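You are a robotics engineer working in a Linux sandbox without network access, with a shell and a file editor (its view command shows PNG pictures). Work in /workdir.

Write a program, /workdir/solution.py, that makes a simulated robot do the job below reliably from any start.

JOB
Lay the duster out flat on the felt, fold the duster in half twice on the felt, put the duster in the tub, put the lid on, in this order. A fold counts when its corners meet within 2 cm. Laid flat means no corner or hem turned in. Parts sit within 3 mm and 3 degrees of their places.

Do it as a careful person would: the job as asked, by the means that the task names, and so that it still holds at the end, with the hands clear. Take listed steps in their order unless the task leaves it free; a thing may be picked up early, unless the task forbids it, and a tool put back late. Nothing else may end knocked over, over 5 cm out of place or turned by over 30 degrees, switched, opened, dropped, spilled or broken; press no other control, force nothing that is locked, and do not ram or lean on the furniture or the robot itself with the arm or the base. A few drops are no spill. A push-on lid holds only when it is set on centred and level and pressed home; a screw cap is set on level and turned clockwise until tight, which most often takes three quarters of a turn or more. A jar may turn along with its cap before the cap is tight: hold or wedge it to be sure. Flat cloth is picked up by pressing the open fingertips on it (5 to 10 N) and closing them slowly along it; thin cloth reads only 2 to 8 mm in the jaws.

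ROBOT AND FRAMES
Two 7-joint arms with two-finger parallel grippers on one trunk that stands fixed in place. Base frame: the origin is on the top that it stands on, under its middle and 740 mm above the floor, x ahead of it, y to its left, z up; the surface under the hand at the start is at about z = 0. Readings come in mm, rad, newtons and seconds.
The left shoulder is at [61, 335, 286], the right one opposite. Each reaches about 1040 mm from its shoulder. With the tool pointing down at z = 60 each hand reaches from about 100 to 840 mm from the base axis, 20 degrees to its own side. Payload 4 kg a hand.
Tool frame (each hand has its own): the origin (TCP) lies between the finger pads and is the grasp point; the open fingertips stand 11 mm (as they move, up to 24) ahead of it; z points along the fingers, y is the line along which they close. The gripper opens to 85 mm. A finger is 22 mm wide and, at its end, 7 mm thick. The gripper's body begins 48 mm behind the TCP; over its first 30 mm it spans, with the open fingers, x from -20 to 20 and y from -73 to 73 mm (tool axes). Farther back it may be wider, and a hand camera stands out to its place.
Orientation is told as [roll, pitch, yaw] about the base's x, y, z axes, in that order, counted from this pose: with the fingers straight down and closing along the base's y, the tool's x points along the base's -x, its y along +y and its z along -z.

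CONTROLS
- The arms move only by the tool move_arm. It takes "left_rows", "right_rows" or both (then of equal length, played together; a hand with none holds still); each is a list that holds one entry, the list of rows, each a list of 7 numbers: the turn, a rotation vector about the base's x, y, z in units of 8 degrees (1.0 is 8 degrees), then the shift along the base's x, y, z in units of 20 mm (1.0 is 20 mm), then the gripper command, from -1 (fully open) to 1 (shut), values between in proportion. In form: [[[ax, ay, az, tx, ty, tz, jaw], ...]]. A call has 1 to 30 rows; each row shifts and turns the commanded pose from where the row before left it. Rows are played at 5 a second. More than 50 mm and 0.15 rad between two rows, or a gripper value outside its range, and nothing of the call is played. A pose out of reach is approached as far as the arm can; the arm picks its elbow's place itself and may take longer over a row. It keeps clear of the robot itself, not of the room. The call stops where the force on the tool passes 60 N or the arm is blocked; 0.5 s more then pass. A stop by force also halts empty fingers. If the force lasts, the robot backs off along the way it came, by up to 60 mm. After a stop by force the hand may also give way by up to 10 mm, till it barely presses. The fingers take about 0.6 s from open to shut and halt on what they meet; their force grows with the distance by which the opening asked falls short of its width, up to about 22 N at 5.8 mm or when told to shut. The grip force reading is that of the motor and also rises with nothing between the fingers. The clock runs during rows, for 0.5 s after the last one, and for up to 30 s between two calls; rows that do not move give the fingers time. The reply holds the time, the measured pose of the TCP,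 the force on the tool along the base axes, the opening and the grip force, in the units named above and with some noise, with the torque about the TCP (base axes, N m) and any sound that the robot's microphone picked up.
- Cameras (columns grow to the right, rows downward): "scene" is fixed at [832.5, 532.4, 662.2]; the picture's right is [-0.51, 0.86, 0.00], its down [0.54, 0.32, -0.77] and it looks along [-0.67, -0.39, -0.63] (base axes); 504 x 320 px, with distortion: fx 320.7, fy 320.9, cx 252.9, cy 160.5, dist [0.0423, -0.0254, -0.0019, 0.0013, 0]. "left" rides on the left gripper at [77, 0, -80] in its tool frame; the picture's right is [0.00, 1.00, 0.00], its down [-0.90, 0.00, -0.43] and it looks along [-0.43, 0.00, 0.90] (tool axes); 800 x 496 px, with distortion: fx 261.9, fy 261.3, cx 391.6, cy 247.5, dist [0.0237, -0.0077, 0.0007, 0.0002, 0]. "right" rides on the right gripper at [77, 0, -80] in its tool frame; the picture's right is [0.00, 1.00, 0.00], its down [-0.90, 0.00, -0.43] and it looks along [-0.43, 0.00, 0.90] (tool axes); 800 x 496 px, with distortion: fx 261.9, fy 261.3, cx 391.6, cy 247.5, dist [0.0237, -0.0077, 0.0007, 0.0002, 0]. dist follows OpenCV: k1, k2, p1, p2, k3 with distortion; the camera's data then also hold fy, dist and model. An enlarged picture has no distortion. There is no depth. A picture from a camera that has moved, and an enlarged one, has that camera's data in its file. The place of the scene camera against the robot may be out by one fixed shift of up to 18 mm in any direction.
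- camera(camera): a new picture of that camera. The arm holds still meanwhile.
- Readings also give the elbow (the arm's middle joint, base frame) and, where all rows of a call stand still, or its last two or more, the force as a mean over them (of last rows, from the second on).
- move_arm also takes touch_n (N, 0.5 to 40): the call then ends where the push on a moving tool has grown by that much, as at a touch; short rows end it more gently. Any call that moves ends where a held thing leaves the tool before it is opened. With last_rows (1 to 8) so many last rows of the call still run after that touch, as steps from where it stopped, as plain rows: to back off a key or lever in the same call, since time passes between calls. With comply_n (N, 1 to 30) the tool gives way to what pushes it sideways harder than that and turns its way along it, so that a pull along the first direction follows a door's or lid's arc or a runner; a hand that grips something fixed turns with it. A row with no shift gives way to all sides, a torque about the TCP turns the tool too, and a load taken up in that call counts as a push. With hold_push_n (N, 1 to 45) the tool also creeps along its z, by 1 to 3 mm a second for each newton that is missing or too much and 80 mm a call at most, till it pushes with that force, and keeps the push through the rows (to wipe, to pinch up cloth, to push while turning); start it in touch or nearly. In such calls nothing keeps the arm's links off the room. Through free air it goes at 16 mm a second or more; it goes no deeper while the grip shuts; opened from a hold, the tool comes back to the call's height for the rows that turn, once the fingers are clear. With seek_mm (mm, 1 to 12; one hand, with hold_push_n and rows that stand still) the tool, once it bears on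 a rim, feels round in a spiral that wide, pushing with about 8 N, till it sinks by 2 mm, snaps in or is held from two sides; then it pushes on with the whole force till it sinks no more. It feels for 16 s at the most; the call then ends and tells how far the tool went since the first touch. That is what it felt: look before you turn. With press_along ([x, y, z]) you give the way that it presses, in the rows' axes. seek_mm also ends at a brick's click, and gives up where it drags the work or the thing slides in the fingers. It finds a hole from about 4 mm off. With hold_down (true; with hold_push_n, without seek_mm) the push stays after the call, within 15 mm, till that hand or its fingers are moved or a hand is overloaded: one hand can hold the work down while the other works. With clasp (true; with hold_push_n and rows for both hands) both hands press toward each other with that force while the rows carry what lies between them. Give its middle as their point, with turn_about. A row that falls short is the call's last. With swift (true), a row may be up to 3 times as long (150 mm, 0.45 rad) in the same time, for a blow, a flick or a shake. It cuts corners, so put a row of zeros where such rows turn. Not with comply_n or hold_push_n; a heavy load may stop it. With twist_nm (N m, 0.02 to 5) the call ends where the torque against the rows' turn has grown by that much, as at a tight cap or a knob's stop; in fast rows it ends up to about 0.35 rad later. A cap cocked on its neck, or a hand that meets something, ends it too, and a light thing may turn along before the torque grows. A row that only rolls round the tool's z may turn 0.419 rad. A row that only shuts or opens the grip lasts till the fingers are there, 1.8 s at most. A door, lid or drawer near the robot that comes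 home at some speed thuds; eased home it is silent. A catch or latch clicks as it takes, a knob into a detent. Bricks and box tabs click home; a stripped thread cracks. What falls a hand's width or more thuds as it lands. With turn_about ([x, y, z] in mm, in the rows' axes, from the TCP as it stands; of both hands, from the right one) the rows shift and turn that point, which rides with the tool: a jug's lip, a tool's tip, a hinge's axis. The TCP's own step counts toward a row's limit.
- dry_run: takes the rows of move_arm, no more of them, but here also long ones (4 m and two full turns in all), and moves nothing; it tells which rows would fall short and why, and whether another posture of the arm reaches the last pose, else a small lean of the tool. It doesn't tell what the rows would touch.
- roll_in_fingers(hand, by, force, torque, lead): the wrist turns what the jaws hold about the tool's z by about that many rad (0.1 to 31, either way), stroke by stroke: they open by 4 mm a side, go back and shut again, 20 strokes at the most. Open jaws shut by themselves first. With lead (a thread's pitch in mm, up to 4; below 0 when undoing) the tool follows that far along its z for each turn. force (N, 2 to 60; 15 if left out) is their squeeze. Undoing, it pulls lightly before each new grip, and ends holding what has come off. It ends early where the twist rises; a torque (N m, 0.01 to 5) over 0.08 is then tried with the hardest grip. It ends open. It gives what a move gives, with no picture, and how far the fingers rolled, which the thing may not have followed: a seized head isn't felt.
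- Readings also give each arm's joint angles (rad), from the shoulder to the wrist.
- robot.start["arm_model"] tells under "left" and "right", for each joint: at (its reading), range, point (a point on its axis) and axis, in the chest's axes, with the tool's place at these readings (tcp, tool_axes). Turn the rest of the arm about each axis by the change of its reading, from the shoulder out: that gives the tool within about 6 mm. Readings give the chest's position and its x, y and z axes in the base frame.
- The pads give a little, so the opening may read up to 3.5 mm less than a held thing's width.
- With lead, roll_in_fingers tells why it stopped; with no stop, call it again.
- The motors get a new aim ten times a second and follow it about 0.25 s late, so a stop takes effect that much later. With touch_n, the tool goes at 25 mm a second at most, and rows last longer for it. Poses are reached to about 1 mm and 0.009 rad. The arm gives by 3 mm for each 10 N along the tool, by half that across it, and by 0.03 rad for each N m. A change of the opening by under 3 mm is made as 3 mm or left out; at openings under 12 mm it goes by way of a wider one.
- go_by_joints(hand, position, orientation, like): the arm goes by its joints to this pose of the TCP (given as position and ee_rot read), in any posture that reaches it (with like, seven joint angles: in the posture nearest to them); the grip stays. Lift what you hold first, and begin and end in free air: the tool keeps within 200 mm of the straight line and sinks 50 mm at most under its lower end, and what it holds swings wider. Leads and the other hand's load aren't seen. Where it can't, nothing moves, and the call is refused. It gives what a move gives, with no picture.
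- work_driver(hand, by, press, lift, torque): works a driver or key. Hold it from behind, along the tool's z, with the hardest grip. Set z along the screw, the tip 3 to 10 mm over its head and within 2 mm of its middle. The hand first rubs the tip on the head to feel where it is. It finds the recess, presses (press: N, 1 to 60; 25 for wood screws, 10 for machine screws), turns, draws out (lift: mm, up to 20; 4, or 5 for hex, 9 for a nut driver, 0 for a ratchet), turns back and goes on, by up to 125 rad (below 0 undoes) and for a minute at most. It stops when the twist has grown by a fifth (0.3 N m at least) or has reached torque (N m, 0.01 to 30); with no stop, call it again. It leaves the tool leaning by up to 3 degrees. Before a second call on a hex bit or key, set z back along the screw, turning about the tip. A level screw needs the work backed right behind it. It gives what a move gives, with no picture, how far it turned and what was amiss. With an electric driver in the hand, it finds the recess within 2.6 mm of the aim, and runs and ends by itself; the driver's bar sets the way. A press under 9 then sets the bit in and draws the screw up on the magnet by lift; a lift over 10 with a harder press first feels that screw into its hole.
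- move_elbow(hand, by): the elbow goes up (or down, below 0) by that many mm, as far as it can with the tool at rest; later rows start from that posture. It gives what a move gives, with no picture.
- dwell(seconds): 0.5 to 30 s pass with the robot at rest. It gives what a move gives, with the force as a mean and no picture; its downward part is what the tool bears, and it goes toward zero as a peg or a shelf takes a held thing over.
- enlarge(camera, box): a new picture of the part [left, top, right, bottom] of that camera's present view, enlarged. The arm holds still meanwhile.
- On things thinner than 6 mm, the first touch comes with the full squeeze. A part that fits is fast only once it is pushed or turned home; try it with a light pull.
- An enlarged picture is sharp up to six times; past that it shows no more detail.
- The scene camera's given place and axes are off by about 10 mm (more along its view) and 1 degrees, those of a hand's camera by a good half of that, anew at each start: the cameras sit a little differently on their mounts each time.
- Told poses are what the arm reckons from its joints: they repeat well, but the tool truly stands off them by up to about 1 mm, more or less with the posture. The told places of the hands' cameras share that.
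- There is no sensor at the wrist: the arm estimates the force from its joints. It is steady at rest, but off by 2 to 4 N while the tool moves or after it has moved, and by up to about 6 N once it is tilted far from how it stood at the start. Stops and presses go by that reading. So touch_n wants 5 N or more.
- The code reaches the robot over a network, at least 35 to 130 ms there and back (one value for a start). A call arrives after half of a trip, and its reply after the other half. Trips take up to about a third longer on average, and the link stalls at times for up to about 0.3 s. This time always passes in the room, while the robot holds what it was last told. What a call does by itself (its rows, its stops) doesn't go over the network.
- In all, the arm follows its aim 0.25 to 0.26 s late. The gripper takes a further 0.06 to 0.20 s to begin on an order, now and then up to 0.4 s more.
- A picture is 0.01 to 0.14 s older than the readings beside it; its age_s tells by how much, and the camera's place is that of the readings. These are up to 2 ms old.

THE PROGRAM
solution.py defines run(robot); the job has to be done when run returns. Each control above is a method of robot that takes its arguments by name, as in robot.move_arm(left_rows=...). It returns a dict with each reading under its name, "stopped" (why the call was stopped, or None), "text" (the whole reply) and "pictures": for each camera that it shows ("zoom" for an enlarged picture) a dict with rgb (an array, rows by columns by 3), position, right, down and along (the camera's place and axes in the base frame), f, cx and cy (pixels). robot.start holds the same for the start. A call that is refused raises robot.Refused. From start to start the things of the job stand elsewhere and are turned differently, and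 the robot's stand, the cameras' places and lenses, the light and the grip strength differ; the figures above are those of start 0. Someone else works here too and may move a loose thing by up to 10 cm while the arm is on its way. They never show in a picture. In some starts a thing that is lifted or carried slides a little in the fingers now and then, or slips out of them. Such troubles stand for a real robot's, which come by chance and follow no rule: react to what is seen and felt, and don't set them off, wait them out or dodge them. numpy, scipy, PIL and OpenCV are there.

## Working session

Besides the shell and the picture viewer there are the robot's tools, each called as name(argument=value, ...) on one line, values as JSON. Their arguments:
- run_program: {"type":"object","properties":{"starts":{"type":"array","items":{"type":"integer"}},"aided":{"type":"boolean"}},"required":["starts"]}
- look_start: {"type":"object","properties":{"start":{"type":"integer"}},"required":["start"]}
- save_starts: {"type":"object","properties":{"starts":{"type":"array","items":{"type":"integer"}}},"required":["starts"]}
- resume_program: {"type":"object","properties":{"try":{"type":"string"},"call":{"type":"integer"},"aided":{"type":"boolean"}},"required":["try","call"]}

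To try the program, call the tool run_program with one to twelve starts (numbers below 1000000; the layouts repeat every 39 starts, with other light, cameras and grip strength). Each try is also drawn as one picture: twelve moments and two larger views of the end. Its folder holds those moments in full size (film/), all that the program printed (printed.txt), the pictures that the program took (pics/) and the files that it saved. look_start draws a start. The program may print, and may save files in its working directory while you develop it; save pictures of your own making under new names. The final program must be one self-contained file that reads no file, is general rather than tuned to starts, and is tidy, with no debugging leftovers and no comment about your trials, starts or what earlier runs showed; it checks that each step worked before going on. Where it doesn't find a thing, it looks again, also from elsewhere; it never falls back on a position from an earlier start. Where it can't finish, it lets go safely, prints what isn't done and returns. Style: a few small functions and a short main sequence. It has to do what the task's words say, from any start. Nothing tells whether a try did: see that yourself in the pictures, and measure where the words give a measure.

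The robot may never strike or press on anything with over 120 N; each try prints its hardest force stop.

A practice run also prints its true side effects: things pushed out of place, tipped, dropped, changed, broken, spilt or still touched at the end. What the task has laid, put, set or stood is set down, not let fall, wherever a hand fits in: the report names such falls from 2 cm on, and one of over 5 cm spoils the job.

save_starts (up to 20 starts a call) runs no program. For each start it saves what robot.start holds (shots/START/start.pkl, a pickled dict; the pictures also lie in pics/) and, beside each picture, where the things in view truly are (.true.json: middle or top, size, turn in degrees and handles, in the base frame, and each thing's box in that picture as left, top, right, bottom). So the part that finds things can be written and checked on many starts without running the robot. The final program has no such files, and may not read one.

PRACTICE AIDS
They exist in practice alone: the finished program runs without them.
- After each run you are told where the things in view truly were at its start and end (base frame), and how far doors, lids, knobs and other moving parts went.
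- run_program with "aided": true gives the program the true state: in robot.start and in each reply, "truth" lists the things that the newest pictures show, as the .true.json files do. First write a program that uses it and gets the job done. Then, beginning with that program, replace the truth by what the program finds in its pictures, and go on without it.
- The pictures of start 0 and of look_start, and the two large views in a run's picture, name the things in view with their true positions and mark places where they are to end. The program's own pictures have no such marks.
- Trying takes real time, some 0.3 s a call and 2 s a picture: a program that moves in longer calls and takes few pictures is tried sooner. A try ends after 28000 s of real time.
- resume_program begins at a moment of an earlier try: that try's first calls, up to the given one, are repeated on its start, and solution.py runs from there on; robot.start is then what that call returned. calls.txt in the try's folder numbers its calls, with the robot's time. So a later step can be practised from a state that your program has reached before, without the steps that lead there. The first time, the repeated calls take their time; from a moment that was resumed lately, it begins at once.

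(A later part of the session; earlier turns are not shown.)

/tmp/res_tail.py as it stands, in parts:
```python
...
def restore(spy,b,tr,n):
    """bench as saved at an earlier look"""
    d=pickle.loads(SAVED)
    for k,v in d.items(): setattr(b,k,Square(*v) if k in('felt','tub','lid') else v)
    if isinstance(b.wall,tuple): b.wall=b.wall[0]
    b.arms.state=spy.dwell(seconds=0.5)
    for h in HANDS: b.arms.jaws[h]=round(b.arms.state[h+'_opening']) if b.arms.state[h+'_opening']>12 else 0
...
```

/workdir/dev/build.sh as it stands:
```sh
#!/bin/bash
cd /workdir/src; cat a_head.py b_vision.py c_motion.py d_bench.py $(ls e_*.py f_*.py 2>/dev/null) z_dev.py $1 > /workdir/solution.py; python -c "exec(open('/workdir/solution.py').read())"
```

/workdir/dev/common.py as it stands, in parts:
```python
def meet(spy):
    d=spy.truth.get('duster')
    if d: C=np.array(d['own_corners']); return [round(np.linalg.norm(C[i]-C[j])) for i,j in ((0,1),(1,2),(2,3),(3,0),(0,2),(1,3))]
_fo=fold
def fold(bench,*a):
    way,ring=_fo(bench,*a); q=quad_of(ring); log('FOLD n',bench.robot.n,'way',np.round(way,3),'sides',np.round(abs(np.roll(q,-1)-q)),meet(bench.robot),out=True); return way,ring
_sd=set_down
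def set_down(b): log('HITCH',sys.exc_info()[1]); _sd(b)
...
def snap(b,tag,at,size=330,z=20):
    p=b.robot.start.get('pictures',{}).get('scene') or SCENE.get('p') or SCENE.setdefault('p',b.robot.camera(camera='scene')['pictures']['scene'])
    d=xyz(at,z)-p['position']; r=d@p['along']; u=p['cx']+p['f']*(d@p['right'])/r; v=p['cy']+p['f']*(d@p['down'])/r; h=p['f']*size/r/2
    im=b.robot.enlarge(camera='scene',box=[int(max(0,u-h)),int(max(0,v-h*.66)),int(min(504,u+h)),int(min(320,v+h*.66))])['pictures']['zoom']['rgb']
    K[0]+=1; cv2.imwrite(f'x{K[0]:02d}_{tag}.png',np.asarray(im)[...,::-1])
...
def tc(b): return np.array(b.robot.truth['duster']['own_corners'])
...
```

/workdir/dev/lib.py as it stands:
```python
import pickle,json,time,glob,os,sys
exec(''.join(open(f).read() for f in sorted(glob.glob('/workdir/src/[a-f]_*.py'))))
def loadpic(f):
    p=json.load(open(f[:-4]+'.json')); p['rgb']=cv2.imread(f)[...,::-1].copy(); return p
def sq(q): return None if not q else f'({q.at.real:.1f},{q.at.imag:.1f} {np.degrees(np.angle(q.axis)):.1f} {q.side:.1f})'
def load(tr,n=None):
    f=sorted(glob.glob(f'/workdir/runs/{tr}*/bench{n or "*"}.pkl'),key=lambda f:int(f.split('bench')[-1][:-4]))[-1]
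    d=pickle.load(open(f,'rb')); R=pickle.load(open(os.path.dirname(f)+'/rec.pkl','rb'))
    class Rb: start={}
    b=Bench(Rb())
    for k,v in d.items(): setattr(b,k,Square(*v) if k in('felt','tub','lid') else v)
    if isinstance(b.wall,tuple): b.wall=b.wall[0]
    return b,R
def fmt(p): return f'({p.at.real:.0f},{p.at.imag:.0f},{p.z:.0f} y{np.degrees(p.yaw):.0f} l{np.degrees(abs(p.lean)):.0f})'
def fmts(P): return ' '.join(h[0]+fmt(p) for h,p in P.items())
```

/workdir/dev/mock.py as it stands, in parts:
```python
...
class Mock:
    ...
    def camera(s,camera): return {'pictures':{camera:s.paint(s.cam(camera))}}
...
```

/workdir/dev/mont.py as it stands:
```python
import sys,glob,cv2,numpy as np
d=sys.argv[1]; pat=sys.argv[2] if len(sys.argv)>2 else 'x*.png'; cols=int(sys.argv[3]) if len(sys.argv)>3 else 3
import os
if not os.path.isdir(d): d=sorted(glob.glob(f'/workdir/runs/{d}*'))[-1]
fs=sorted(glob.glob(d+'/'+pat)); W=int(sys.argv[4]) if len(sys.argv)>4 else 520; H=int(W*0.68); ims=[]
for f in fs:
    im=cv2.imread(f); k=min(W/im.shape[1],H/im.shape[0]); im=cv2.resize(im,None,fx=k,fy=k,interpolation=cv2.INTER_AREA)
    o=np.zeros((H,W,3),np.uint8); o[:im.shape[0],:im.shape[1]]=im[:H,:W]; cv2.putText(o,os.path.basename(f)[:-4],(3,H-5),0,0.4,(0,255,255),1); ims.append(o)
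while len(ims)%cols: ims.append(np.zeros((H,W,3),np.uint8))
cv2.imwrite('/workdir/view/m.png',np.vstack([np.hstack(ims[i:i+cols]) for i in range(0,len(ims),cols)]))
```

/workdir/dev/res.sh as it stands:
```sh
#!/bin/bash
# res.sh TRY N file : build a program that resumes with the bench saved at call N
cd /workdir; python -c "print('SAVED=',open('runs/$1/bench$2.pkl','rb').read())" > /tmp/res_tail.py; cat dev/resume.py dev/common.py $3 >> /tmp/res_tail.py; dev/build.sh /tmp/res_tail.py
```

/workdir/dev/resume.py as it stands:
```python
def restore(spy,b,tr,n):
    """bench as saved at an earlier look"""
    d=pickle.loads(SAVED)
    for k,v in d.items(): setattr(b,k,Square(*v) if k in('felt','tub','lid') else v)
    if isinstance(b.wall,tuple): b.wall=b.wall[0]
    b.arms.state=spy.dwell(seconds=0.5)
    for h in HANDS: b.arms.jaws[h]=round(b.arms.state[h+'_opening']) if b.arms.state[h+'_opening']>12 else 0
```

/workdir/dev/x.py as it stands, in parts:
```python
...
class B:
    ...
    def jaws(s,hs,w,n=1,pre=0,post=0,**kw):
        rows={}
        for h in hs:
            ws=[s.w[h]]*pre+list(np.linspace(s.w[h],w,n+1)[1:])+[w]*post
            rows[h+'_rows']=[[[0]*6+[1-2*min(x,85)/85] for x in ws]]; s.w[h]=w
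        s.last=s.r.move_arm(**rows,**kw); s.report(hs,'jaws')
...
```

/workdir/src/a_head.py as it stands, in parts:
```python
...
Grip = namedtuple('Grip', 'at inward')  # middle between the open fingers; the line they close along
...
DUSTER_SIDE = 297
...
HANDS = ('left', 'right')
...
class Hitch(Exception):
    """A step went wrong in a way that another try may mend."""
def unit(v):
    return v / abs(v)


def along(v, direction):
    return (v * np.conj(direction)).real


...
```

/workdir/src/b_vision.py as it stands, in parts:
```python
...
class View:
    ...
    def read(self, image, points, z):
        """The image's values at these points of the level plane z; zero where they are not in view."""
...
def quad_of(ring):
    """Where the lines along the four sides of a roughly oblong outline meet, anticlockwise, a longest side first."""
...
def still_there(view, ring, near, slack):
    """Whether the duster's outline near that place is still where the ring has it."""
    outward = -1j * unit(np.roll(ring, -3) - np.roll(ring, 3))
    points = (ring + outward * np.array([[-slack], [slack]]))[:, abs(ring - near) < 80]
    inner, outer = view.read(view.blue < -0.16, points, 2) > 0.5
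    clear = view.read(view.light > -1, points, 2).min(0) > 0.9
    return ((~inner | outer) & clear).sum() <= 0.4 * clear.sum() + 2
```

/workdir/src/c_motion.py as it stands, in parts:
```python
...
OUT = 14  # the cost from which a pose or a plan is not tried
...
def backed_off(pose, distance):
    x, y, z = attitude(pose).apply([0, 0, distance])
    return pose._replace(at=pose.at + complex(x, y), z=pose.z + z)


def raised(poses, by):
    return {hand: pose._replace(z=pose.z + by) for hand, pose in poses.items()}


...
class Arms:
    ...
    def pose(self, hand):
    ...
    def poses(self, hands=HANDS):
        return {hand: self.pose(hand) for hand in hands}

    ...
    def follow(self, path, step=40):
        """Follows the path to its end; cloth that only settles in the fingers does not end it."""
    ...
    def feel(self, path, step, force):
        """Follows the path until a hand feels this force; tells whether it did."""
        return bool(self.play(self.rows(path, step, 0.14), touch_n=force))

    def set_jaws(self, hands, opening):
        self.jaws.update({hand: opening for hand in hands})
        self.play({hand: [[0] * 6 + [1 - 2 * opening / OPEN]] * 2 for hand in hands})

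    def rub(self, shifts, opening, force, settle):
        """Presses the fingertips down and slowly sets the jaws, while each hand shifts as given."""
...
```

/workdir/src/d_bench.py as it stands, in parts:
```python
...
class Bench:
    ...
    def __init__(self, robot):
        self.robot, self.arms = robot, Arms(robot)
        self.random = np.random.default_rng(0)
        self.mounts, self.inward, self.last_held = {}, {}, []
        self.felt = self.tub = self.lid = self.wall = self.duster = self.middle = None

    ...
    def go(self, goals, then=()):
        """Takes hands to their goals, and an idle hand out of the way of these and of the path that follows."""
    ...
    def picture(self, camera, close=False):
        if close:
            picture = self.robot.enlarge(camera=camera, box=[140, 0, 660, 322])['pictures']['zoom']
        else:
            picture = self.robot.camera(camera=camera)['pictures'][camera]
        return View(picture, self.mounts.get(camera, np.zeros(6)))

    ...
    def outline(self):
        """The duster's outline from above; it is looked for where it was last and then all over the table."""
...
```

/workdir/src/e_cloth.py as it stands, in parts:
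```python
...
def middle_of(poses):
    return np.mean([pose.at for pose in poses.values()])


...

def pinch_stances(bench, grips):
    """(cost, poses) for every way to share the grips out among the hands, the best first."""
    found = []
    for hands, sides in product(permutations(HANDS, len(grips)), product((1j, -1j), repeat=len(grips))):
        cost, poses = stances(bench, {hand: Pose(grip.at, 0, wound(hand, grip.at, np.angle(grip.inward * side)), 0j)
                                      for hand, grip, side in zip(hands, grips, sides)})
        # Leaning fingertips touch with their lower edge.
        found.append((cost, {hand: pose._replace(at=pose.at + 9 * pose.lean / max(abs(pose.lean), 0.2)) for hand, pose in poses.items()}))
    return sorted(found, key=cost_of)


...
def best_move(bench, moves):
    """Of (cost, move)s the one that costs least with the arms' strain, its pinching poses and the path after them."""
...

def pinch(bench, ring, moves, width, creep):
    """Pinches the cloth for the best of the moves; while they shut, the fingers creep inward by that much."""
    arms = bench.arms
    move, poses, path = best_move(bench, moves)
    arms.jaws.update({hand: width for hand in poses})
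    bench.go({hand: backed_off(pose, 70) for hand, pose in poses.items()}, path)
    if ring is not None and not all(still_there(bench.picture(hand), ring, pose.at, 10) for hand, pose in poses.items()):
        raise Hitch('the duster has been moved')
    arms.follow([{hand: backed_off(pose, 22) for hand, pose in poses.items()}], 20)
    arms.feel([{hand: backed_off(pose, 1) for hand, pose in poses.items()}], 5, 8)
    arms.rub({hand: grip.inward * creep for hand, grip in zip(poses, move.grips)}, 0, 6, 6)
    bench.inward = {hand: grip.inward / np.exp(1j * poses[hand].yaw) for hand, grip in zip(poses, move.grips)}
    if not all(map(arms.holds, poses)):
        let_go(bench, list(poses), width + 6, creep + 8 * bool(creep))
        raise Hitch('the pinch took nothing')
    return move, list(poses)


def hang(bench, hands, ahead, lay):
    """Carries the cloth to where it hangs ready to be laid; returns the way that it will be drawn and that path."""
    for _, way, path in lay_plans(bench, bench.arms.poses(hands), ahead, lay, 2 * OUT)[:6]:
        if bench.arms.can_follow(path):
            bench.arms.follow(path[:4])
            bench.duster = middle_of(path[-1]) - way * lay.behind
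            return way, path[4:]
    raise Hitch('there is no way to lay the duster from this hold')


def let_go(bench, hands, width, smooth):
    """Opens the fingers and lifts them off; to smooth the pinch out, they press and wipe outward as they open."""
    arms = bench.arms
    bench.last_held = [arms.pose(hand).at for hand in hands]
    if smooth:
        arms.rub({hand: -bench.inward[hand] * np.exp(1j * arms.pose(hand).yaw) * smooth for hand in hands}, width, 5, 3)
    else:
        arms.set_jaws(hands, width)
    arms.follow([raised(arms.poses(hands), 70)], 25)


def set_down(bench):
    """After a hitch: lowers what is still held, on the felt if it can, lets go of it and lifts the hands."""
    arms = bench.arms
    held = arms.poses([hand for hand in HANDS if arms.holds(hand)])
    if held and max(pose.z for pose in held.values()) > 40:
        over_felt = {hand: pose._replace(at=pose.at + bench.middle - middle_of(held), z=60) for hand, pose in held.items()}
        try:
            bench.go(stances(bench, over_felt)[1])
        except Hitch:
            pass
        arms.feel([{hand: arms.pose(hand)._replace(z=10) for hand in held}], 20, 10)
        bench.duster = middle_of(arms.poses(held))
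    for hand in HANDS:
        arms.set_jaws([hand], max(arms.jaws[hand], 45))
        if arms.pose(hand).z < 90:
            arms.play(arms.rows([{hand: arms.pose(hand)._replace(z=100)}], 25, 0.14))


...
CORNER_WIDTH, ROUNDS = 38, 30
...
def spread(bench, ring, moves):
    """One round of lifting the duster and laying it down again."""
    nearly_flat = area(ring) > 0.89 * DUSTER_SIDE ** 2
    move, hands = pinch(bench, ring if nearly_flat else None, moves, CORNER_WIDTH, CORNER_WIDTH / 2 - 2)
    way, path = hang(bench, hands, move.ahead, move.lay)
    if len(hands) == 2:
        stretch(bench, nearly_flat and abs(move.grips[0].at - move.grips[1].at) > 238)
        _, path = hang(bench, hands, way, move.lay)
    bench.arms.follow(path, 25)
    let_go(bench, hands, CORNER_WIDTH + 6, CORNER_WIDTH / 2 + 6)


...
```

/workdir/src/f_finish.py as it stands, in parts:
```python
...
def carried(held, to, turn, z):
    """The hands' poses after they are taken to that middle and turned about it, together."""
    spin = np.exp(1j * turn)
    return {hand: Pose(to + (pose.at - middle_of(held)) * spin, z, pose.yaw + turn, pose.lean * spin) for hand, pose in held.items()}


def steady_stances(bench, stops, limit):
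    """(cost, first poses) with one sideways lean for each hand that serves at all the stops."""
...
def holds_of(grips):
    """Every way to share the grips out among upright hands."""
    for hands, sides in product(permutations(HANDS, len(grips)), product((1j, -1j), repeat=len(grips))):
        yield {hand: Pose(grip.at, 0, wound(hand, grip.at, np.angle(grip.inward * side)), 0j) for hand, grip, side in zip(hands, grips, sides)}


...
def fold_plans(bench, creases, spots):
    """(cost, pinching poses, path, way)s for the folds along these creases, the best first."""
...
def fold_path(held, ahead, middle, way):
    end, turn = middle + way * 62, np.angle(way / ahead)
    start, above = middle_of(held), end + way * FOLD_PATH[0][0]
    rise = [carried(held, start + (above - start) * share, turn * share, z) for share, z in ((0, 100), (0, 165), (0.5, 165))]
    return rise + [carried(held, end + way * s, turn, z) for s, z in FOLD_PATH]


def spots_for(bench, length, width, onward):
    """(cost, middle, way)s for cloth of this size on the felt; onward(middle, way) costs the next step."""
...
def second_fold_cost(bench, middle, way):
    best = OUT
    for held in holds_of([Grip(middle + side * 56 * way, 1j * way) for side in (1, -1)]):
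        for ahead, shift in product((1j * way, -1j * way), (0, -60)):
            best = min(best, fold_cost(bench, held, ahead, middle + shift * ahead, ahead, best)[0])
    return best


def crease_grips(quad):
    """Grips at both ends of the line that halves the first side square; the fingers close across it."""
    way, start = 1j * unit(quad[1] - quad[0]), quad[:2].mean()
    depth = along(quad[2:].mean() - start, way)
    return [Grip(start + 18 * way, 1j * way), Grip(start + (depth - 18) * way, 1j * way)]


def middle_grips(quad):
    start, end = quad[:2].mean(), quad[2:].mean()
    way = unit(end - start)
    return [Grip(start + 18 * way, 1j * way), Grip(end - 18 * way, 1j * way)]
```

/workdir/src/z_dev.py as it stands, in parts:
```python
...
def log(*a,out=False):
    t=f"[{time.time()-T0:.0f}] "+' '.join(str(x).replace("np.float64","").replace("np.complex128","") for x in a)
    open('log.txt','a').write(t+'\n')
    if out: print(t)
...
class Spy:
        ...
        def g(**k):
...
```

```bash
cd /workdir; cat dev/e7.py; echo -----; cat dev/e10.py; ls runs/040*; cat runs/040*/log.txt | tail -40; cat shots/2/*.true.json | head -60
```

```text
def press_stances(b,points,way):
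    found=[]
    for hands,turns in product(permutations(HANDS),product(QUARTERS,repeat=2)):
        found.append(stances(b,{h:Pose(p,0,wound(h,p,np.angle(way*t)),0j) for h,p,t in zip(hands,points,turns)}))
    return sorted(found,key=cost_of)
def test(spy,b):
    restore(spy,b,0,0); ring=b.outline(); A=b.arms; c=ring.mean(); O=22-28j
    log(meet(spy),out=True); snap(b,'start',c+O,450,0)
    for k in range(4):
        C=tc(b)@[1,1j,0]; a,bb=np.roll(C,-k)[:2]; way=unit(bb-a)
        pts=[p+unit(c-p)*26 for p in (a,bb)]
        cost,P=press_stances(b,pts,way)[0]; log(k,round(cost,1),fmts(P),out=True)
        if cost>OUT: continue
        A.jaws.update(left=0,right=0); b.go({h:backed_off(p,60) for h,p in P.items()})
        A.follow([{h:backed_off(p,16) for h,p in P.items()}],20); A.feel([{h:backed_off(p,0) for h,p in P.items()}],5,6)
        m=middle_of(P); rows={h:[[0,0,0,(s*unit(p.at-m)).real/20,(s*unit(p.at-m)).imag/20,0,1] for s in [0.1,-0.1]*2+[1.5]*8+[0,0]] for h,p in P.items()}
        A.play(rows,hold_push_n=F); snap(b,f'p{k}',c+O,450,0); log(' pulled',meet(spy),A.state['left_contact_force'],out=True)
        A.follow([raised(A.poses(),60)],25); spy.camera(camera='scene'); log(' free',meet(spy),spy.truth['duster']['lies_open'],out=True)
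    ring=b.outline(); snap(b,'end',c+O,450,0)
-----
def test(spy,b):
    restore(spy,b,0,0); ring=b.outline(); A=b.arms; h='left'
    C=tc(b)@[1,1j,0]; m=C.mean(); way=unit(C[2]+C[3]-C[0]-C[1]); w=-1j*way; w=w if along(ring.mean()-m,w)>0 else -w
    def st(t):
        own(b,h,t); Z=tc(b)@[1,1j,0]; log(t,np.round(along(Z-m,way)).astype(int).tolist(),A.state[h+'_opening'],A.state[h+'_gripper_force'],out=True)
    for W,F,INS in VAR:
        p=Pose(m+w*INS,0,wound(h,m,np.angle(w)),0j); A.jaws[h]=W; b.go({h:backed_off(p,70)})
        A.follow([{h:backed_off(p,22)}],20); A.feel([{h:backed_off(p,1)}],5,8)
        A.rub({h:0},14,F,6); st(f'w{W}F{F}_14')
        A.rub({h:0},0,F,1); st('shut')
        A.follow([{h:p._replace(z=45)}],10); st('up45')
        A.follow([{h:p._replace(z=8)}],10); A.feel([{h:backed_off(p,1)}],5,8); A.rub({h:0},W+6,5,3); A.follow([{h:p._replace(z=40)}],20); st('undone')
bench22.pkl
bench4.pkl
calls.txt
film
film.png
log.txt
pics
printed.txt
rec.pkl
solution.py
x01_Bhang.png
x02_Bfree.png
[4] #1 n4 t304 area 0.492 open 0.51 [(90, -1), (88, 0), (91, 4), (104, 0)]
[11]   move doubt 0.0 r(459,295,0 y1 l17) l(558,296,0 y-179 l3) -> r(441,139,2 y15 l24) l(536,165,2 y-165 l4) 6.9s
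[24] B before Ti(-146,13,z1) To(-146,-3,z1) Bi(147,-3,z1) Bo(145,-8,z3) meet [6, 291, 16, 293] 293 [48.4, 48.4]
[38] B pinched Ti(-125,13,z1) To(-123,-0,z2) Bi(126,-5,z1) Bo(123,-8,z3) meet [5, 246, 13, 251] 251 [5.9, 4.8]
[59] B hang Ti(-5,-1,z60) To(-7,-12,z62) Bi(8,14,z35) Bo(4,-1,z52) meet [23, 18, 11, 32] 40 [4.4, 3.5]
[77] B taut Ti(6,-1,z2) To(6,-10,z4) Bi(-18,16,z1) Bo(6,-4,z1) meet [31, 6, 9, 29] 35 [4.8, 4.0]
[90] #2 n22 t345 area 0.267 open 0.27 [(97, 0), (111, -2), (106, 1), (153, -6), (142, -5)]
[91] B free Ti(6,-2,z2) To(5,-11,z3) Bi(-17,16,z1) Bo(6,-4,z1) meet [30, 7, 9, 28] 34 [85.1, 30.4]
[91] end t 345.3 calls 23 [(0.49), (0.27)]cat: 'shots/2/*.true.json': No such file or directory
```

```bash
cd /workdir; ls shots shots/2 shots/2/pics; cat shots/2/pics/000_scene.true.json | python -c "import json,sys; d=json.load(sys.stdin); [print(t) for t in (d if isinstance(d,list) else d.values())]" | cut -c1-900; cat runs/040_start2/printed.txt | tail -20 | cut -c1-600
```

```text
shots:
0
1
10
11
12
13
14
15
16
17
18
19
2
20
21
22
23
24
25
26
27
28
29
3
30
31
32
33
34
35
36
37
38
39
4
5
6
7
8
9

shots/2:
pics
start.pkl

shots/2/pics:
000_left.json
000_left.png
000_left.true.json
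000_right.json
000_right.png
000_right.true.json
000_scene.json
000_scene.png
000_scene.true.json
0.0
[{'name': 'duster', 'centre': [199.0, 77.0, 17.0], 'corners': [[311.0, 62.0, 5.0], [222.0, 160.0, 8.0], [70.0, 111.0, 2.0], [261.0, -10.0, 6.0]], 'top_z': 63.0, 'own_corners': [[311.0, 62.0, 5.0], [261.0, -10.0, 6.0], [125.0, 131.0, 1.0], [252.0, 153.0, 4.0]], 'lies_open': 0.29, 'box': [133, 149, 183, 195]}, {'name': 'felt', 'top': [474.0, 276.0, 0.0], 'size': [420.0, 420.0], 'yaw': 45.0}, {'name': 'duster tub', 'top': [768.0, 477.0, 4.0], 'size': [184.0, 184.0], 'yaw': 46.0}, {'name': 'tub', 'centre': [768.0, 477.0, 25.0], 'size': [190.0, 190.0, 50.0], 'yaw': 46.0, 'tilt': 0, 'foot_top_z': [0.0, 50.0], 'box': [328, 191, 403, 259]}, {'name': 'tub lid', 'centre': [545.0, 630.0, 17.0], 'size': [192.0, 192.0, 34.0], 'yaw': -54.0, 'tilt': 0, 'foot_top_z': [0.0, 34.0], 'box': [314, 146, 381, 193]}]
[24] B before Ti(-146,13,z1) To(-146,-3,z1) Bi(147,-3,z1) Bo(145,-8,z3) meet [6, 291, 16, 293] 293 [48.4, 48.4]
[38] B pinched Ti(-125,13,z1) To(-123,-0,z2) Bi(126,-5,z1) Bo(123,-8,z3) meet [5, 246, 13, 251] 251 [5.9, 4.8]
[59] B hang Ti(-5,-1,z60) To(-7,-12,z62) Bi(8,14,z35) Bo(4,-1,z52) meet [23, 18, 11, 32] 40 [4.4, 3.5]
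[77] B taut Ti(6,-1,z2) To(6,-10,z4) Bi(-18,16,z1) Bo(6,-4,z1) meet [31, 6, 9, 29] 35 [4.8, 4.0]
[91] B free Ti(6,-2,z2) To(5,-11,z3) Bi(-17,16,z1) Bo(6,-4,z1) meet [30, 7, 9, 28] 34 [85.1, 30.4]
[91] end t 345.3 calls 23 [(0.49), (0.27)]
```

View /workdir/runs/040_start2/film.png

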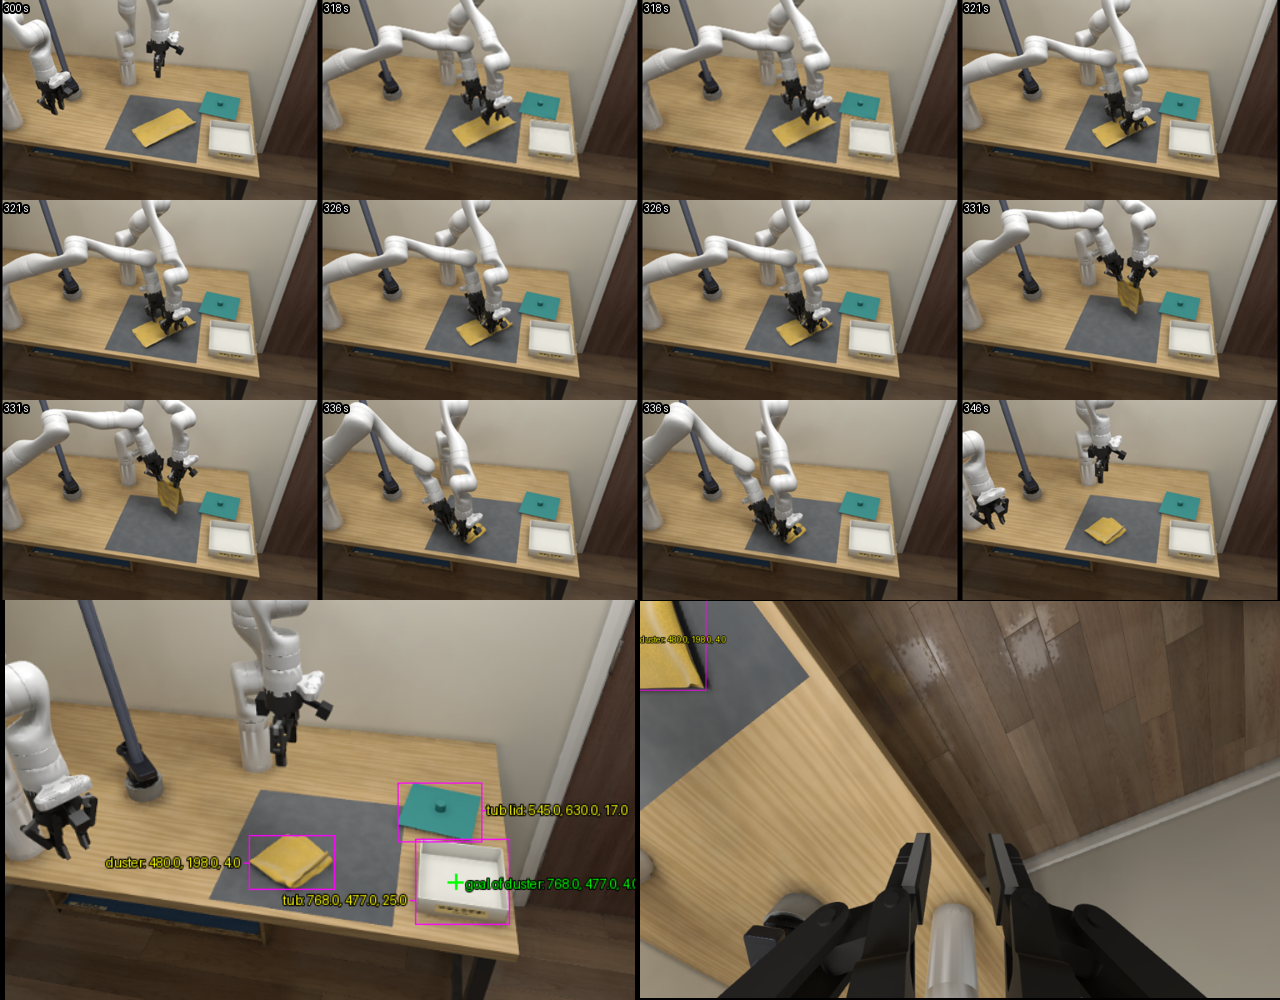

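```bash
cd /workdir; python - <<'E'
import re
s=open('src/e_cloth.py').read()
old=s[s.index("def pinch(bench, ring, moves"):s.index("def hang(bench")]
new='''def pinch(bench, poses, width, creeps, then, ring=None):
    """Pinches the cloth, each hand creeping as given while it shuts; with a ring, only if the duster still lies so."""
    arms = bench.arms
    arms.jaws.update({hand: width for hand in poses})
    bench.go({hand: backed_off(pose, 70) for hand, pose in poses.items()}, then)
    if ring is not None and not all(still_there(bench.picture(hand), ring, pose.at, 10) for hand, pose in poses.items()):
        raise Hitch('the duster has been moved')
    arms.follow([{hand: backed_off(pose, 22) for hand, pose in poses.items()}], 20)
    arms.feel([{hand: backed_off(pose, 1) for hand, pose in poses.items()}], 5, 8)
    arms.rub(creeps, 0, 6, 6)
    bench.creeps = {hand: creep / np.exp(1j * poses[hand].yaw) for hand, creep in creeps.items()}
    if not all(map(arms.holds, poses)):
        wipe_off(bench, width + 6)
        raise Hitch('the pinch took nothing')


'''
s=s.replace(old,new)
old=s[s.index("def let_go(bench"):s.index("def set_down(bench")]
new='''def wipe_off(bench, width):
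    """Lets go of a pinch on the table: the fingers press and wipe back the way they crept as they open."""
    arms = bench.arms
    held = arms.poses(bench.creeps)
    bench.last_held = [pose.at for pose in held.values()]
    arms.rub({hand: -1.47 * bench.creeps[hand] * np.exp(1j * pose.yaw) for hand, pose in held.items()}, width, 5, 3)
    arms.follow([raised(arms.poses(held), 70)], 25)


'''
s=s.replace(old,new)
s=s.replace('''    move, hands = pinch(bench, ring if nearly_flat else None, moves, CORNER_WIDTH, CORNER_WIDTH / 2 - 2)
''','''    move, poses, path = best_move(bench, moves)
    hands, creeps = list(poses), [grip.inward * (CORNER_WIDTH / 2 - 2) for grip in move.grips]
    pinch(bench, poses, CORNER_WIDTH, dict(zip(hands, creeps)), path, ring if nearly_flat else None)
''')
s=s.replace("    let_go(bench, hands, CORNER_WIDTH + 6, CORNER_WIDTH / 2 + 6)\n","    wipe_off(bench, CORNER_WIDTH + 6)\n")
s=s.replace('''        # Leaning fingertips touch with their lower edge.
        found.append((cost, {hand: pose._replace(at=pose.at + 9 * pose.lean / max(abs(pose.lean), 0.2)) for hand, pose in poses.items()}))
''','''        found.append((cost, touching(poses)))
''')
s=s.replace('''def pinch_stances(''','''def touching(poses):
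    """The poses shifted so that the lower edges of leaning fingertips touch where their middles were."""
    return {hand: pose._replace(at=pose.at + 9 * pose.lean / max(abs(pose.lean), 0.2)) for hand, pose in poses.items()}


def pinch_stances(''')
open('src/e_cloth.py','w').write(s)
s=open('src/d_bench.py').read()
s=s.replace("self.mounts, self.inward, self.last_held","self.mounts, self.creeps, self.last_held")
open('src/d_bench.py','w').write(s)
s=open('dev/common.py').read()
s=s[:s.index("_fo=fold")]+s[s.index("_sd=set_down"):]
open('dev/common.py','w').write(s)
E
cat > dev/e11.py <<'E'
def fold_x(b,ring,creases,spots,PR,tag):
    A=b.arms; O=22-28j
    plans=fold_plans(b,creases,spots)
    if PR.get('want'): plans=[p for p in plans if PR['want'](p)] or plans
    cost,P,ahead,middle,way=plans[0]
    P={h:p._replace(at=p.at-ahead*PR['bias']) for h,p in touching(P).items()}
    path=fold_path(P,ahead,middle,way)
    log(tag,round(cost,1),fmts(P),'->',fmts(path[-1]),out=True)
    C=tc(b)@[1,1j,0]; top=along(C-middle_of(P),ahead)<0
    def st(t,way,pic=None):
        if pic: snap(b,tag+t,*pic)
        else: b.robot.camera(camera='scene')
        C=tc(b); Z=C@[1,1j,0]; Q=(Z-Z.mean())/way
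        log(tag,t,' '.join(f"{'T' if top[i] else 'B'}{NAME[i]}({Q[i].real:.0f},{Q[i].imag:.0f},z{C[i,2]:.0f})" for i in sorted(range(4),key=lambda i:(not top[i],NAME[i]))),'meet',meet(b.robot)[:4],max(meet(b.robot)),[A.state[h+'_opening'] for h in HANDS],out=True)
    st('before',ahead)
    pinch(b,P,PR['w'],{h:0 for h in P},path); st('pinched',ahead)
    path=fold_path({h:p._replace(at=A.pose(h).at) for h,p in P.items()},ahead,middle,way)
    A.follow(path[:4],25); st('hang',way,(middle_of(A.poses())+O,400,110))
    A.follow(path[4:],20); st('taut',way,(middle+O,300,10))
    A.set_jaws(HANDS,30); A.follow([raised(A.poses(),70)],25); b.duster=middle; ring=b.outline(); st('free',way,(ring.mean()+O,300,10))
    for i in range(4): NAME[i]='o' if top[i] else 'i'
    return way,ring
NAME=['']*4
def hem_first(q,way): return np.roll(q,2) if along(q[:2].mean()-q.mean(),way)>0 else q
def test(spy,b):
    restore(spy,b,0,0); ring=b.outline()
    quad=quad_of(ring)
    if P1: way,ring=fold_x(b,ring,[middle_grips(quad),middle_grips(np.roll(quad,1))],spots_for(b,HALF,DUSTER_SIDE,lambda m,w:second_fold_cost(b,m,w)),P1,'A')
    else: way=WAY; NAME[:]=NM
    way,ring=fold_x(b,ring,[crease_grips(hem_first(quad_of(ring),way))],spots_for(b,HALF,HALF,lambda m,w:abs(np.angle((b.tub.at-m)/w))/4),P2,'B')
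E
cat > /tmp/t.py <<'E'
exec(open('/workdir/dev/lib.py').read())
b,R=load('036_start2',48); ring=R[-1]['ring']; quad=quad_of(ring); print(np.round(quad),b.felt)
t=time.time(); S=spots_for(b,HALF,DUSTER_SIDE,lambda m,w:second_fold_cost(b,m,w)); print(time.time()-t,len(S))
for c,m,w in S[:8]: print(round(c,1),np.round((m-b.felt.at)/b.felt.axis),round(np.degrees(np.angle(w))))
t=time.time(); pl=fold_plans(b,[middle_grips(quad),middle_grips(np.roll(quad,1))],S); print(time.time()-t)
for c,P,a,m,w in pl[:4]: print(round(c,1),fmts(P),'->',fmts(fold_path(P,a,m,w)[-1]),np.round(m),round(np.degrees(np.angle(w))))
c,P,a,m,w=pl[0]
q=m+w*np.array([-74+148j,-74-148j,74-148j,74+148j])
S=spots_for(b,HALF,HALF,lambda m,w:abs(np.angle((b.tub.at-m)/w))/4)
t=time.time(); pl=fold_plans(b,[crease_grips(q)],S); print(time.time()-t)
for c,P,a,m,w in pl[:4]: print(round(c,1),fmts(P),'->',fmts(fold_path(P,a,m,w)[-1]),np.round(m),round(np.degrees(np.angle(w))))
E
python /tmp/t.py
```

```text
[212.+267.j 426. +65.j 626.+278.j 414.+481.j] Square(at=(473.11193263183736+275.7870423328084j), axis=np.complex128(0.7025063252039718+0.7116774993270557j), side=420)
8.194112539291382 80
0.7 -52j 105
0.7 -52j -75
1.4 0j 105
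1.4 0j -75
3.4 (-0+52j) 105
3.4 (-0+52j) -75
6.4 (52+0j) 45
6.4 (52+0j) -135
0.09702920913696289
1.2 r(331,179,0 y-133 l0) l(508,366,0 y-133 l0) -> r(370,265,10 y-165 l0) l(618,333,10 y-165 l0) (510+239j) 105
2.1 r(331,179,0 y-133 l0) l(508,366,0 y-133 l0) -> r(333,301,10 y-165 l0) l(581,370,10 y-165 l0) (473+276j) 105
0.2842381000518799
0.5 r(525,185,0 y-255 l0) l(496,293,0 y-75 l0) -> r(548,164,10 y-255 l0) l(519,272,10 y-75 l0) (474+202j) 15
1.0 r(525,185,0 y-255 l0) l(496,293,0 y-75 l0) -> r(511,201,10 y-255 l0) l(481,309,10 y-75 l0) (436+238j) 15
2.1 r(525,185,0 y-255 l0) l(496,293,0 y-75 l0) -> r(473,238,10 y-255 l0) l(444,346,10 y-75 l0) (399+275j) 15
4.4 r(525,185,0 y-255 l14) l(496,293,0 y-75 l0) -> r(510,275,10 y-255 l14) l(481,383,10 y-75 l0) (436+313j) 15
```

```bash
cd /workdir; (cat dev/e11.py; echo "P1=dict(w=46,bias=4.5); P2=dict(w=58,bias=5)") > /tmp/x.py; dev/res.sh 036_start2 48 /tmp/x.py; rm -f view/m.png
```

```text
(no output)
```

resume_program(try="036_start2", call=140, aided=true)

```text
start 2: the program ran to its end; ended at 336 s after 39 calls; force stops 0; side effects: none; picture: runs/042_start2/film.png
truly, at the start (base frame, mm): duster middle [199.0, 77.0, 17.0], its own corners [[311.0, 62.0, 5.0], [261.0, -10.0, 6.0], [125.0, 131.0, 1.0], [252.0, 153.0, 4.0]], 29% lying open; felt top [474.0, 276.0, 0.0], turned 45.0 degrees; duster tub top [768.0, 477.0, 4.0], turned 46.0 degrees; tub middle [768.0, 477.0, 25.0], turned 46.0 degrees; tub lid middle [545.0, 630.0, 17.0], turned -54.0 degrees
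truly, at the end (base frame, mm): duster middle [487.0, 201.0, 5.0], its own corners [[445.0, 118.0, 7.0], [446.0, 117.0, 3.0], [421.0, 116.0, 1.0], [460.0, 113.0, 6.0]], 27% lying open; felt top [474.0, 276.0, 0.0], turned 45.0 degrees; duster tub top [768.0, 477.0, 4.0], turned 46.0 degrees; tub middle [768.0, 477.0, 25.0], turned 46.0 degrees; tub lid middle [545.0, 630.0, 17.0], turned -54.0 degrees
[13] A 1.2 r(334,176,0 y-133 l0) l(511,363,0 y-133 l0) -> r(370,265,10 y-165 l0) l(618,333,10 y-165 l0)
[19] A before T(-146,148,z1) T(-145,-144,z1) B(147,142,z3) B(144,-147,z1) meet [293, 289, 289, 291] 413 [85.1, 0.0]
[39] A pinched T(-125,150,z1) T(-133,-141,z1) B(132,142,z3) B(126,-151,z1) meet [257, 293, 260, 291] 392 [2.0, 10.3]
[53] A hang T(-12,150,z43) T(1,-140,z30) B(8,140,z30) B(4,-151,z30) meet [26, 291, 12, 290] 302 [2.0, 10.3]
[63] A taut T(8,152,z1) T(-4,-141,z1) B(-4,140,z1) B(0,-151,z3) meet [16, 291, 11, 294] 303 [2.0, 10.3]
[74] A free T(8,151,z2) T(-6,-141,z1) B(-1,141,z1) B(-1,-151,z3) meet [13, 291, 11, 292] 301 [85.1, 29.7]
[74] B 0.5 r(519,189,0 y-256 l0) l(493,297,0 y-76 l0) -> r(548,164,10 y-255 l0) l(519,272,10 y-75 l0)
[75] B before Ti(-141,-6,z1) To(-151,3,z2) Bi(151,4,z3) Bo(141,-1,z1) meet [13, 291, 11, 292] 301 [85.1, 29.7]
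[102] B pinched Ti(-120,-3,z1) To(-123,0,z5) Bi(133,6,z3) Bo(110,-3,z1) meet [6, 252, 24, 233] 255 [9.7, 2.9]
[117] B hang Ti(-10,4,z45) To(-12,-1,z47) Bi(17,6,z16) Bo(5,-9,z47) meet [5, 39, 36, 18] 43 [3.3, 2.9]
[131] B taut Ti(3,0,z2) To(3,1,z7) Bi(-21,7,z1) Bo(16,-8,z6) meet [5, 25, 41, 16] 41 [3.3, 2.9]
[145] B free Ti(3,0,z3) To(2,1,z7) Bi(-21,6,z1) Bo(16,-7,z6) meet [4, 25, 39, 16] 39 [84.7, 29.9]
[145] end t 335.7 calls 39 [(0.98), (0.5), (0.26)]
```

```bash
cd /workdir; python dev/mont.py 042 'x*.png' 3 500
```

```text
(no output)
```

View /workdir/view/m.png

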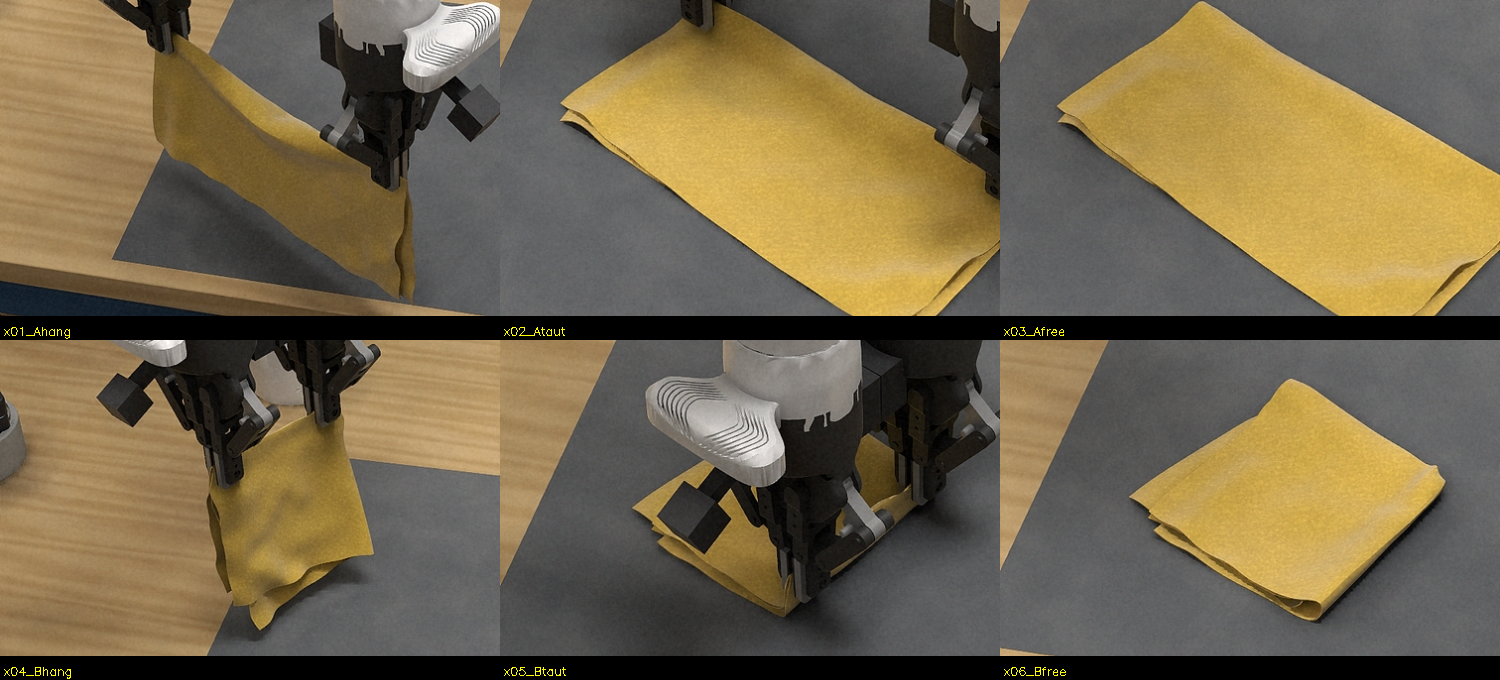

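```bash
cd /workdir; grep -n -E "enlarge|camera" runs/042_start2/calls.txt | tail -14 | cut -c1-100; ls runs/042_start2; cat > dev/e12.py <<'E'
def end_grips(quad,w,side):
    """both ends of the first side; the fingers close square to it"""
    e=unit(quad[1]-quad[0]); inward=1j*e; d=w/2+8
    return [Grip(quad[0]+side*e+d*inward,inward),Grip(quad[1]-side*e+d*inward,inward)]
def end_path(held,ahead,middle,way,reach):
    X=middle+way*HALF/2; turn=np.angle(way/ahead); L=292-reach
    start,above=middle_of(held),X+way*45
    rise=[carried(held,start+(above-start)*sh,turn*sh,z) for sh,z in ((0,0.45*L),(0.3,L),(0.65,L+35))]
    return rise+[carried(held,X+way*s,turn,z) for s,z in ((45,L+35),(35,L-5),(-45,L-40),(-125,L-110),(-150,L-140))]
def end_plans(b,sides,spots,reach):
    plans,limit=[],OUT
    holds=[(held,-g[0].inward) for g in sides for held in holds_of(g) if steady_stances(b,[held],OUT)[0]<OUT]
    for (sc,middle,way),(held,ahead) in product(spots,holds):
        if sc<limit and along(way,ahead)>-0.5:
            p=end_path(held,ahead,middle,way,reach); turn=np.angle(way/ahead)
            cost,poses=steady_stances(b,[held,carried(held,middle+way*(HALF/2-reach),turn,0),p[3],p[-1]],limit-sc)
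            cost+=sc+abs(turn)/2+abs(middle_of(p[3])-middle_of(held))/400
            if cost<limit: plans.append((cost,poses,ahead,middle,way)); limit=min(limit,cost+1.5)
    return sorted(plans,key=cost_of)
def fold_c(b,ring,quads,spots,PR,tag):
    A=b.arms; O=22-28j; W=PR['w']; reach=W+6
    cost,P,ahead,middle,way=end_plans(b,[end_grips(q,W,PR['side']) for q in quads],spots,reach)[0]
    P=touching(P); path=end_path(P,ahead,middle,way,reach)
    log(tag,round(cost,1),fmts(P),'->',fmts(path[-1]),out=True)
    C0=tc(b)@[1,1j,0]; top=along(C0-C0.mean(),ahead)>0
    def st(t,way,pic=None):
        if pic: snap(b,tag+t,*pic)
        else: b.robot.camera(camera='scene')
        C=tc(b); Z=C@[1,1j,0]; Q=(Z-middle_of(A.poses()) if t not in('before','free') else Z-Z.mean())/way
        log(tag,t,' '.join(f"{'T' if top[i] else 'B'}{NAME[i]}({Q[i].real:.0f},{Q[i].imag:.0f},z{C[i,2]:.0f})" for i in sorted(range(4),key=lambda i:(not top[i],NAME[i]))),'meet',meet(b.robot)[:4],max(meet(b.robot)),[A.state[h+'_opening'] for h in HANDS],out=True)
    st('before',ahead)
    pinch(b,P,W,{h:-ahead*(W/2-2) for h in P},path); st('pinched',ahead,(middle_of(P)+O,300,10))
    held={h:p._replace(at=A.pose(h).at) for h,p in P.items()}
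    path=end_path(held,ahead,middle,way,reach)
    A.follow(path[:4],30); st('hang',way,(middle_of(A.poses())+O,450,130))
    A.follow(path[4:],22); st('half',way,(middle+O,350,30))
    C=tc(b)@[1,1j,0]; turn=np.angle(way/ahead)
    tips=C0[top]; tail=C[~top]
    if np.ptp(along(tips,1j*ahead))>100:
        a=tips[np.argsort(along(tips,1j*ahead))]; t=tail[np.argsort(along(tail,1j*way))]; turn=np.angle((t[1]-t[0])/(a[1]-a[0]))
    end=tail.mean()+(middle_of(held)-tips.mean())*np.exp(1j*turn)+way*PR['over']
    A.follow([carried(held,end+way*s,turn,z) for s,z in PR['down']],15); st('down',way,(middle+O,300,10))
    wipe_off(b,W+6); b.duster=middle; ring=b.outline(); st('free',way,(ring.mean()+O,300,10))
    for i in range(4): NAME[i]='o' if top[i] else 'i'
    return way,ring
NAME=['']*4
def test(spy,b):
    restore(spy,b,0,0); ring=b.outline()
    quad=quad_of(ring)
    if P1:
        way,ring=fold_c(b,ring,[np.roll(quad,k) for k in range(4)],spots_for(b,HALF,DUSTER_SIDE,lambda m,w:second_fold_cost(b,m,w)),P1,'A'); quad=quad_of(ring)
    else: NAME[:]=NM
    way,ring=fold_c(b,ring,[np.roll(quad,k) for k in (1,3)],spots_for(b,HALF,HALF,lambda m,w:0),P2,'B')
E
cat > /tmp/t.py <<'E'
exec(open('/workdir/dev/lib.py').read()); exec(open('/workdir/dev/e12.py').read())
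for f in sorted(glob.glob('/workdir/runs/042_start2/bench*')): print(f)
b,R=load('042_start2'); ring=R[1]['ring']; quad=quad_of(ring); print(np.round(quad),R[1]['truth']['own_corners'],R[1]['n'])
t=time.time(); pl=end_plans(b,[end_grips(np.roll(quad,k),58,18) for k in (1,3)],spots_for(b,HALF,HALF,lambda m,w:0),64); print(time.time()-t)
for c,P,a,m,w in pl[:4]: print(round(c,1),fmts(P),'->',fmts(end_path(P,a,m,w,64)[-1]),np.round(m),round(np.degrees(np.angle(w))))
E
python /tmp/t.py
```

```text
144:144 263.6 s enlarge
145:145 272.1 s camera
151:151 286.3 s camera
153:153 291.1 s camera
154:154 291.2 s enlarge
156:156 295.2 s enlarge
161:161 302.6 s enlarge
162:162 302.9 s enlarge
163:163 303.6 s camera
169:169 318.3 s camera
171:171 323.5 s enlarge
173:173 327.4 s enlarge
178:178 335.9 s enlarge
179:179 336.1 s enlarge
bench21.pkl
bench38.pkl
bench4.pkl
calls.txt
film
film.png
log.txt
pics
printed.txt
rec.pkl
solution.py
x01_Ahang.png
x02_Ataut.png
x03_Afree.png
x04_Bhang.png
x05_Btaut.png
x06_Bfree.png
/workdir/runs/042_start2/bench21.pkl
/workdir/runs/042_start2/bench38.pkl
/workdir/runs/042_start2/bench4.pkl
[378.+136.j 677.+208.j 631.+350.j 346.+279.j] [[380.0, 145.0, 2.0], [392.0, 139.0, 1.0], [673.0, 216.0, 3.0], [665.0, 209.0, 1.0]] 21
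0.45966434478759766
0.9 l(386,269,0 y-77 l0) r(411,162,0 y-257 l7) -> l(532,275,88 y-75 l0) r(561,169,88 y-255 l7) (474+202j) -165
1.1 l(386,269,0 y-77 l0) r(411,162,0 y-257 l7) -> l(495,311,88 y-75 l0) r(524,206,88 y-255 l7) (436+238j) -165
11.6 l(386,269,0 y-77 l0) r(411,162,0 y-257 l7) -> l(598,273,88 y-105 l0) r(570,167,88 y-285 l7) (510+239j) 165
12.2 l(386,269,0 y-77 l0) r(411,162,0 y-257 l14) -> l(635,310,88 y-105 l0) r(607,204,88 y-285 l14) (547+276j) 165
```

```bash
cd /workdir; (cat dev/e12.py; echo "P1=None; NM=list('oiio'); P2=dict(w=58,side=18,over=0,down=((-50,60),(-18,28),(0,8),(0,3)))") > /tmp/x.py; dev/res.sh 042_start2 21 /tmp/x.py; rm -f view/m.png
```

```text
(no output)
```

resume_program(try="042_start2", call=161, aided=true)

```text
start 2: the program ran to its end; ended at 342 s after 24 calls; force stops 0; side effects: none; picture: runs/043_start2/film.png
truly, at the start (base frame, mm): duster middle [199.0, 77.0, 17.0], its own corners [[311.0, 62.0, 5.0], [261.0, -10.0, 6.0], [125.0, 131.0, 1.0], [252.0, 153.0, 4.0]], 29% lying open; felt top [474.0, 276.0, 0.0], turned 45.0 degrees; duster tub top [768.0, 477.0, 4.0], turned 46.0 degrees; tub middle [768.0, 477.0, 25.0], turned 46.0 degrees; tub lid middle [545.0, 630.0, 17.0], turned -54.0 degrees
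truly, at the end (base frame, mm): duster middle [414.0, 232.0, 8.0], its own corners [[425.0, 176.0, 1.0], [489.0, 214.0, 4.0], [375.0, 193.0, 1.0], [406.0, 110.0, 4.0]], 30% lying open; felt top [474.0, 276.0, 0.0], turned 45.0 degrees; duster tub top [768.0, 477.0, 4.0], turned 46.0 degrees; tub middle [768.0, 477.0, 25.0], turned 46.0 degrees; tub lid middle [545.0, 630.0, 17.0], turned -54.0 degrees
[67] B 0.9 l(386,269,0 y-77 l0) r(409,167,0 y-257 l7) -> l(533,272,88 y-75 l0) r(561,171,88 y-255 l7)
[68] B before Ti(141,8,z1) To(151,-1,z2) Bi(-150,-6,z3) Bo(-141,-1,z1) meet [13, 291, 11, 292] 301 [85.1, 29.7]
[92] B pinched Ti(11,76,z0) To(9,66,z1) Bi(-239,63,z3) Bo(-229,68,z1) meet [10, 250, 11, 238] 250 [3.5, 11.2]
[106] B hang Ti(19,30,z174) To(8,67,z248) Bi(-28,-21,z1) Bo(6,54,z19) meet [83, 186, 84, 229] 265 [3.5, 11.2]
[118] B half Ti(43,29,z10) To(5,65,z75) Bi(169,-20,z3) Bo(181,60,z5) meet [83, 135, 82, 189] 198 [3.5, 11.2]
[131] B down Ti(-75,44,z13) To(-7,65,z1) Bi(45,33,z3) Bo(32,122,z4) meet [72, 121, 90, 69] 133 [3.5, 11.2]
[156] B free Ti(-74,-22,z4) To(-2,-2,z1) Bi(42,-32,z1) Bo(34,56,z4) meet [74, 116, 89, 69] 133 [85.1, 64.0]
[156] end t 341.7 calls 24 [(0.5), (0.29)]
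```

```bash
cd /workdir; python dev/mont.py 043 'x*.png' 3 500
```

```text
(no output)
```

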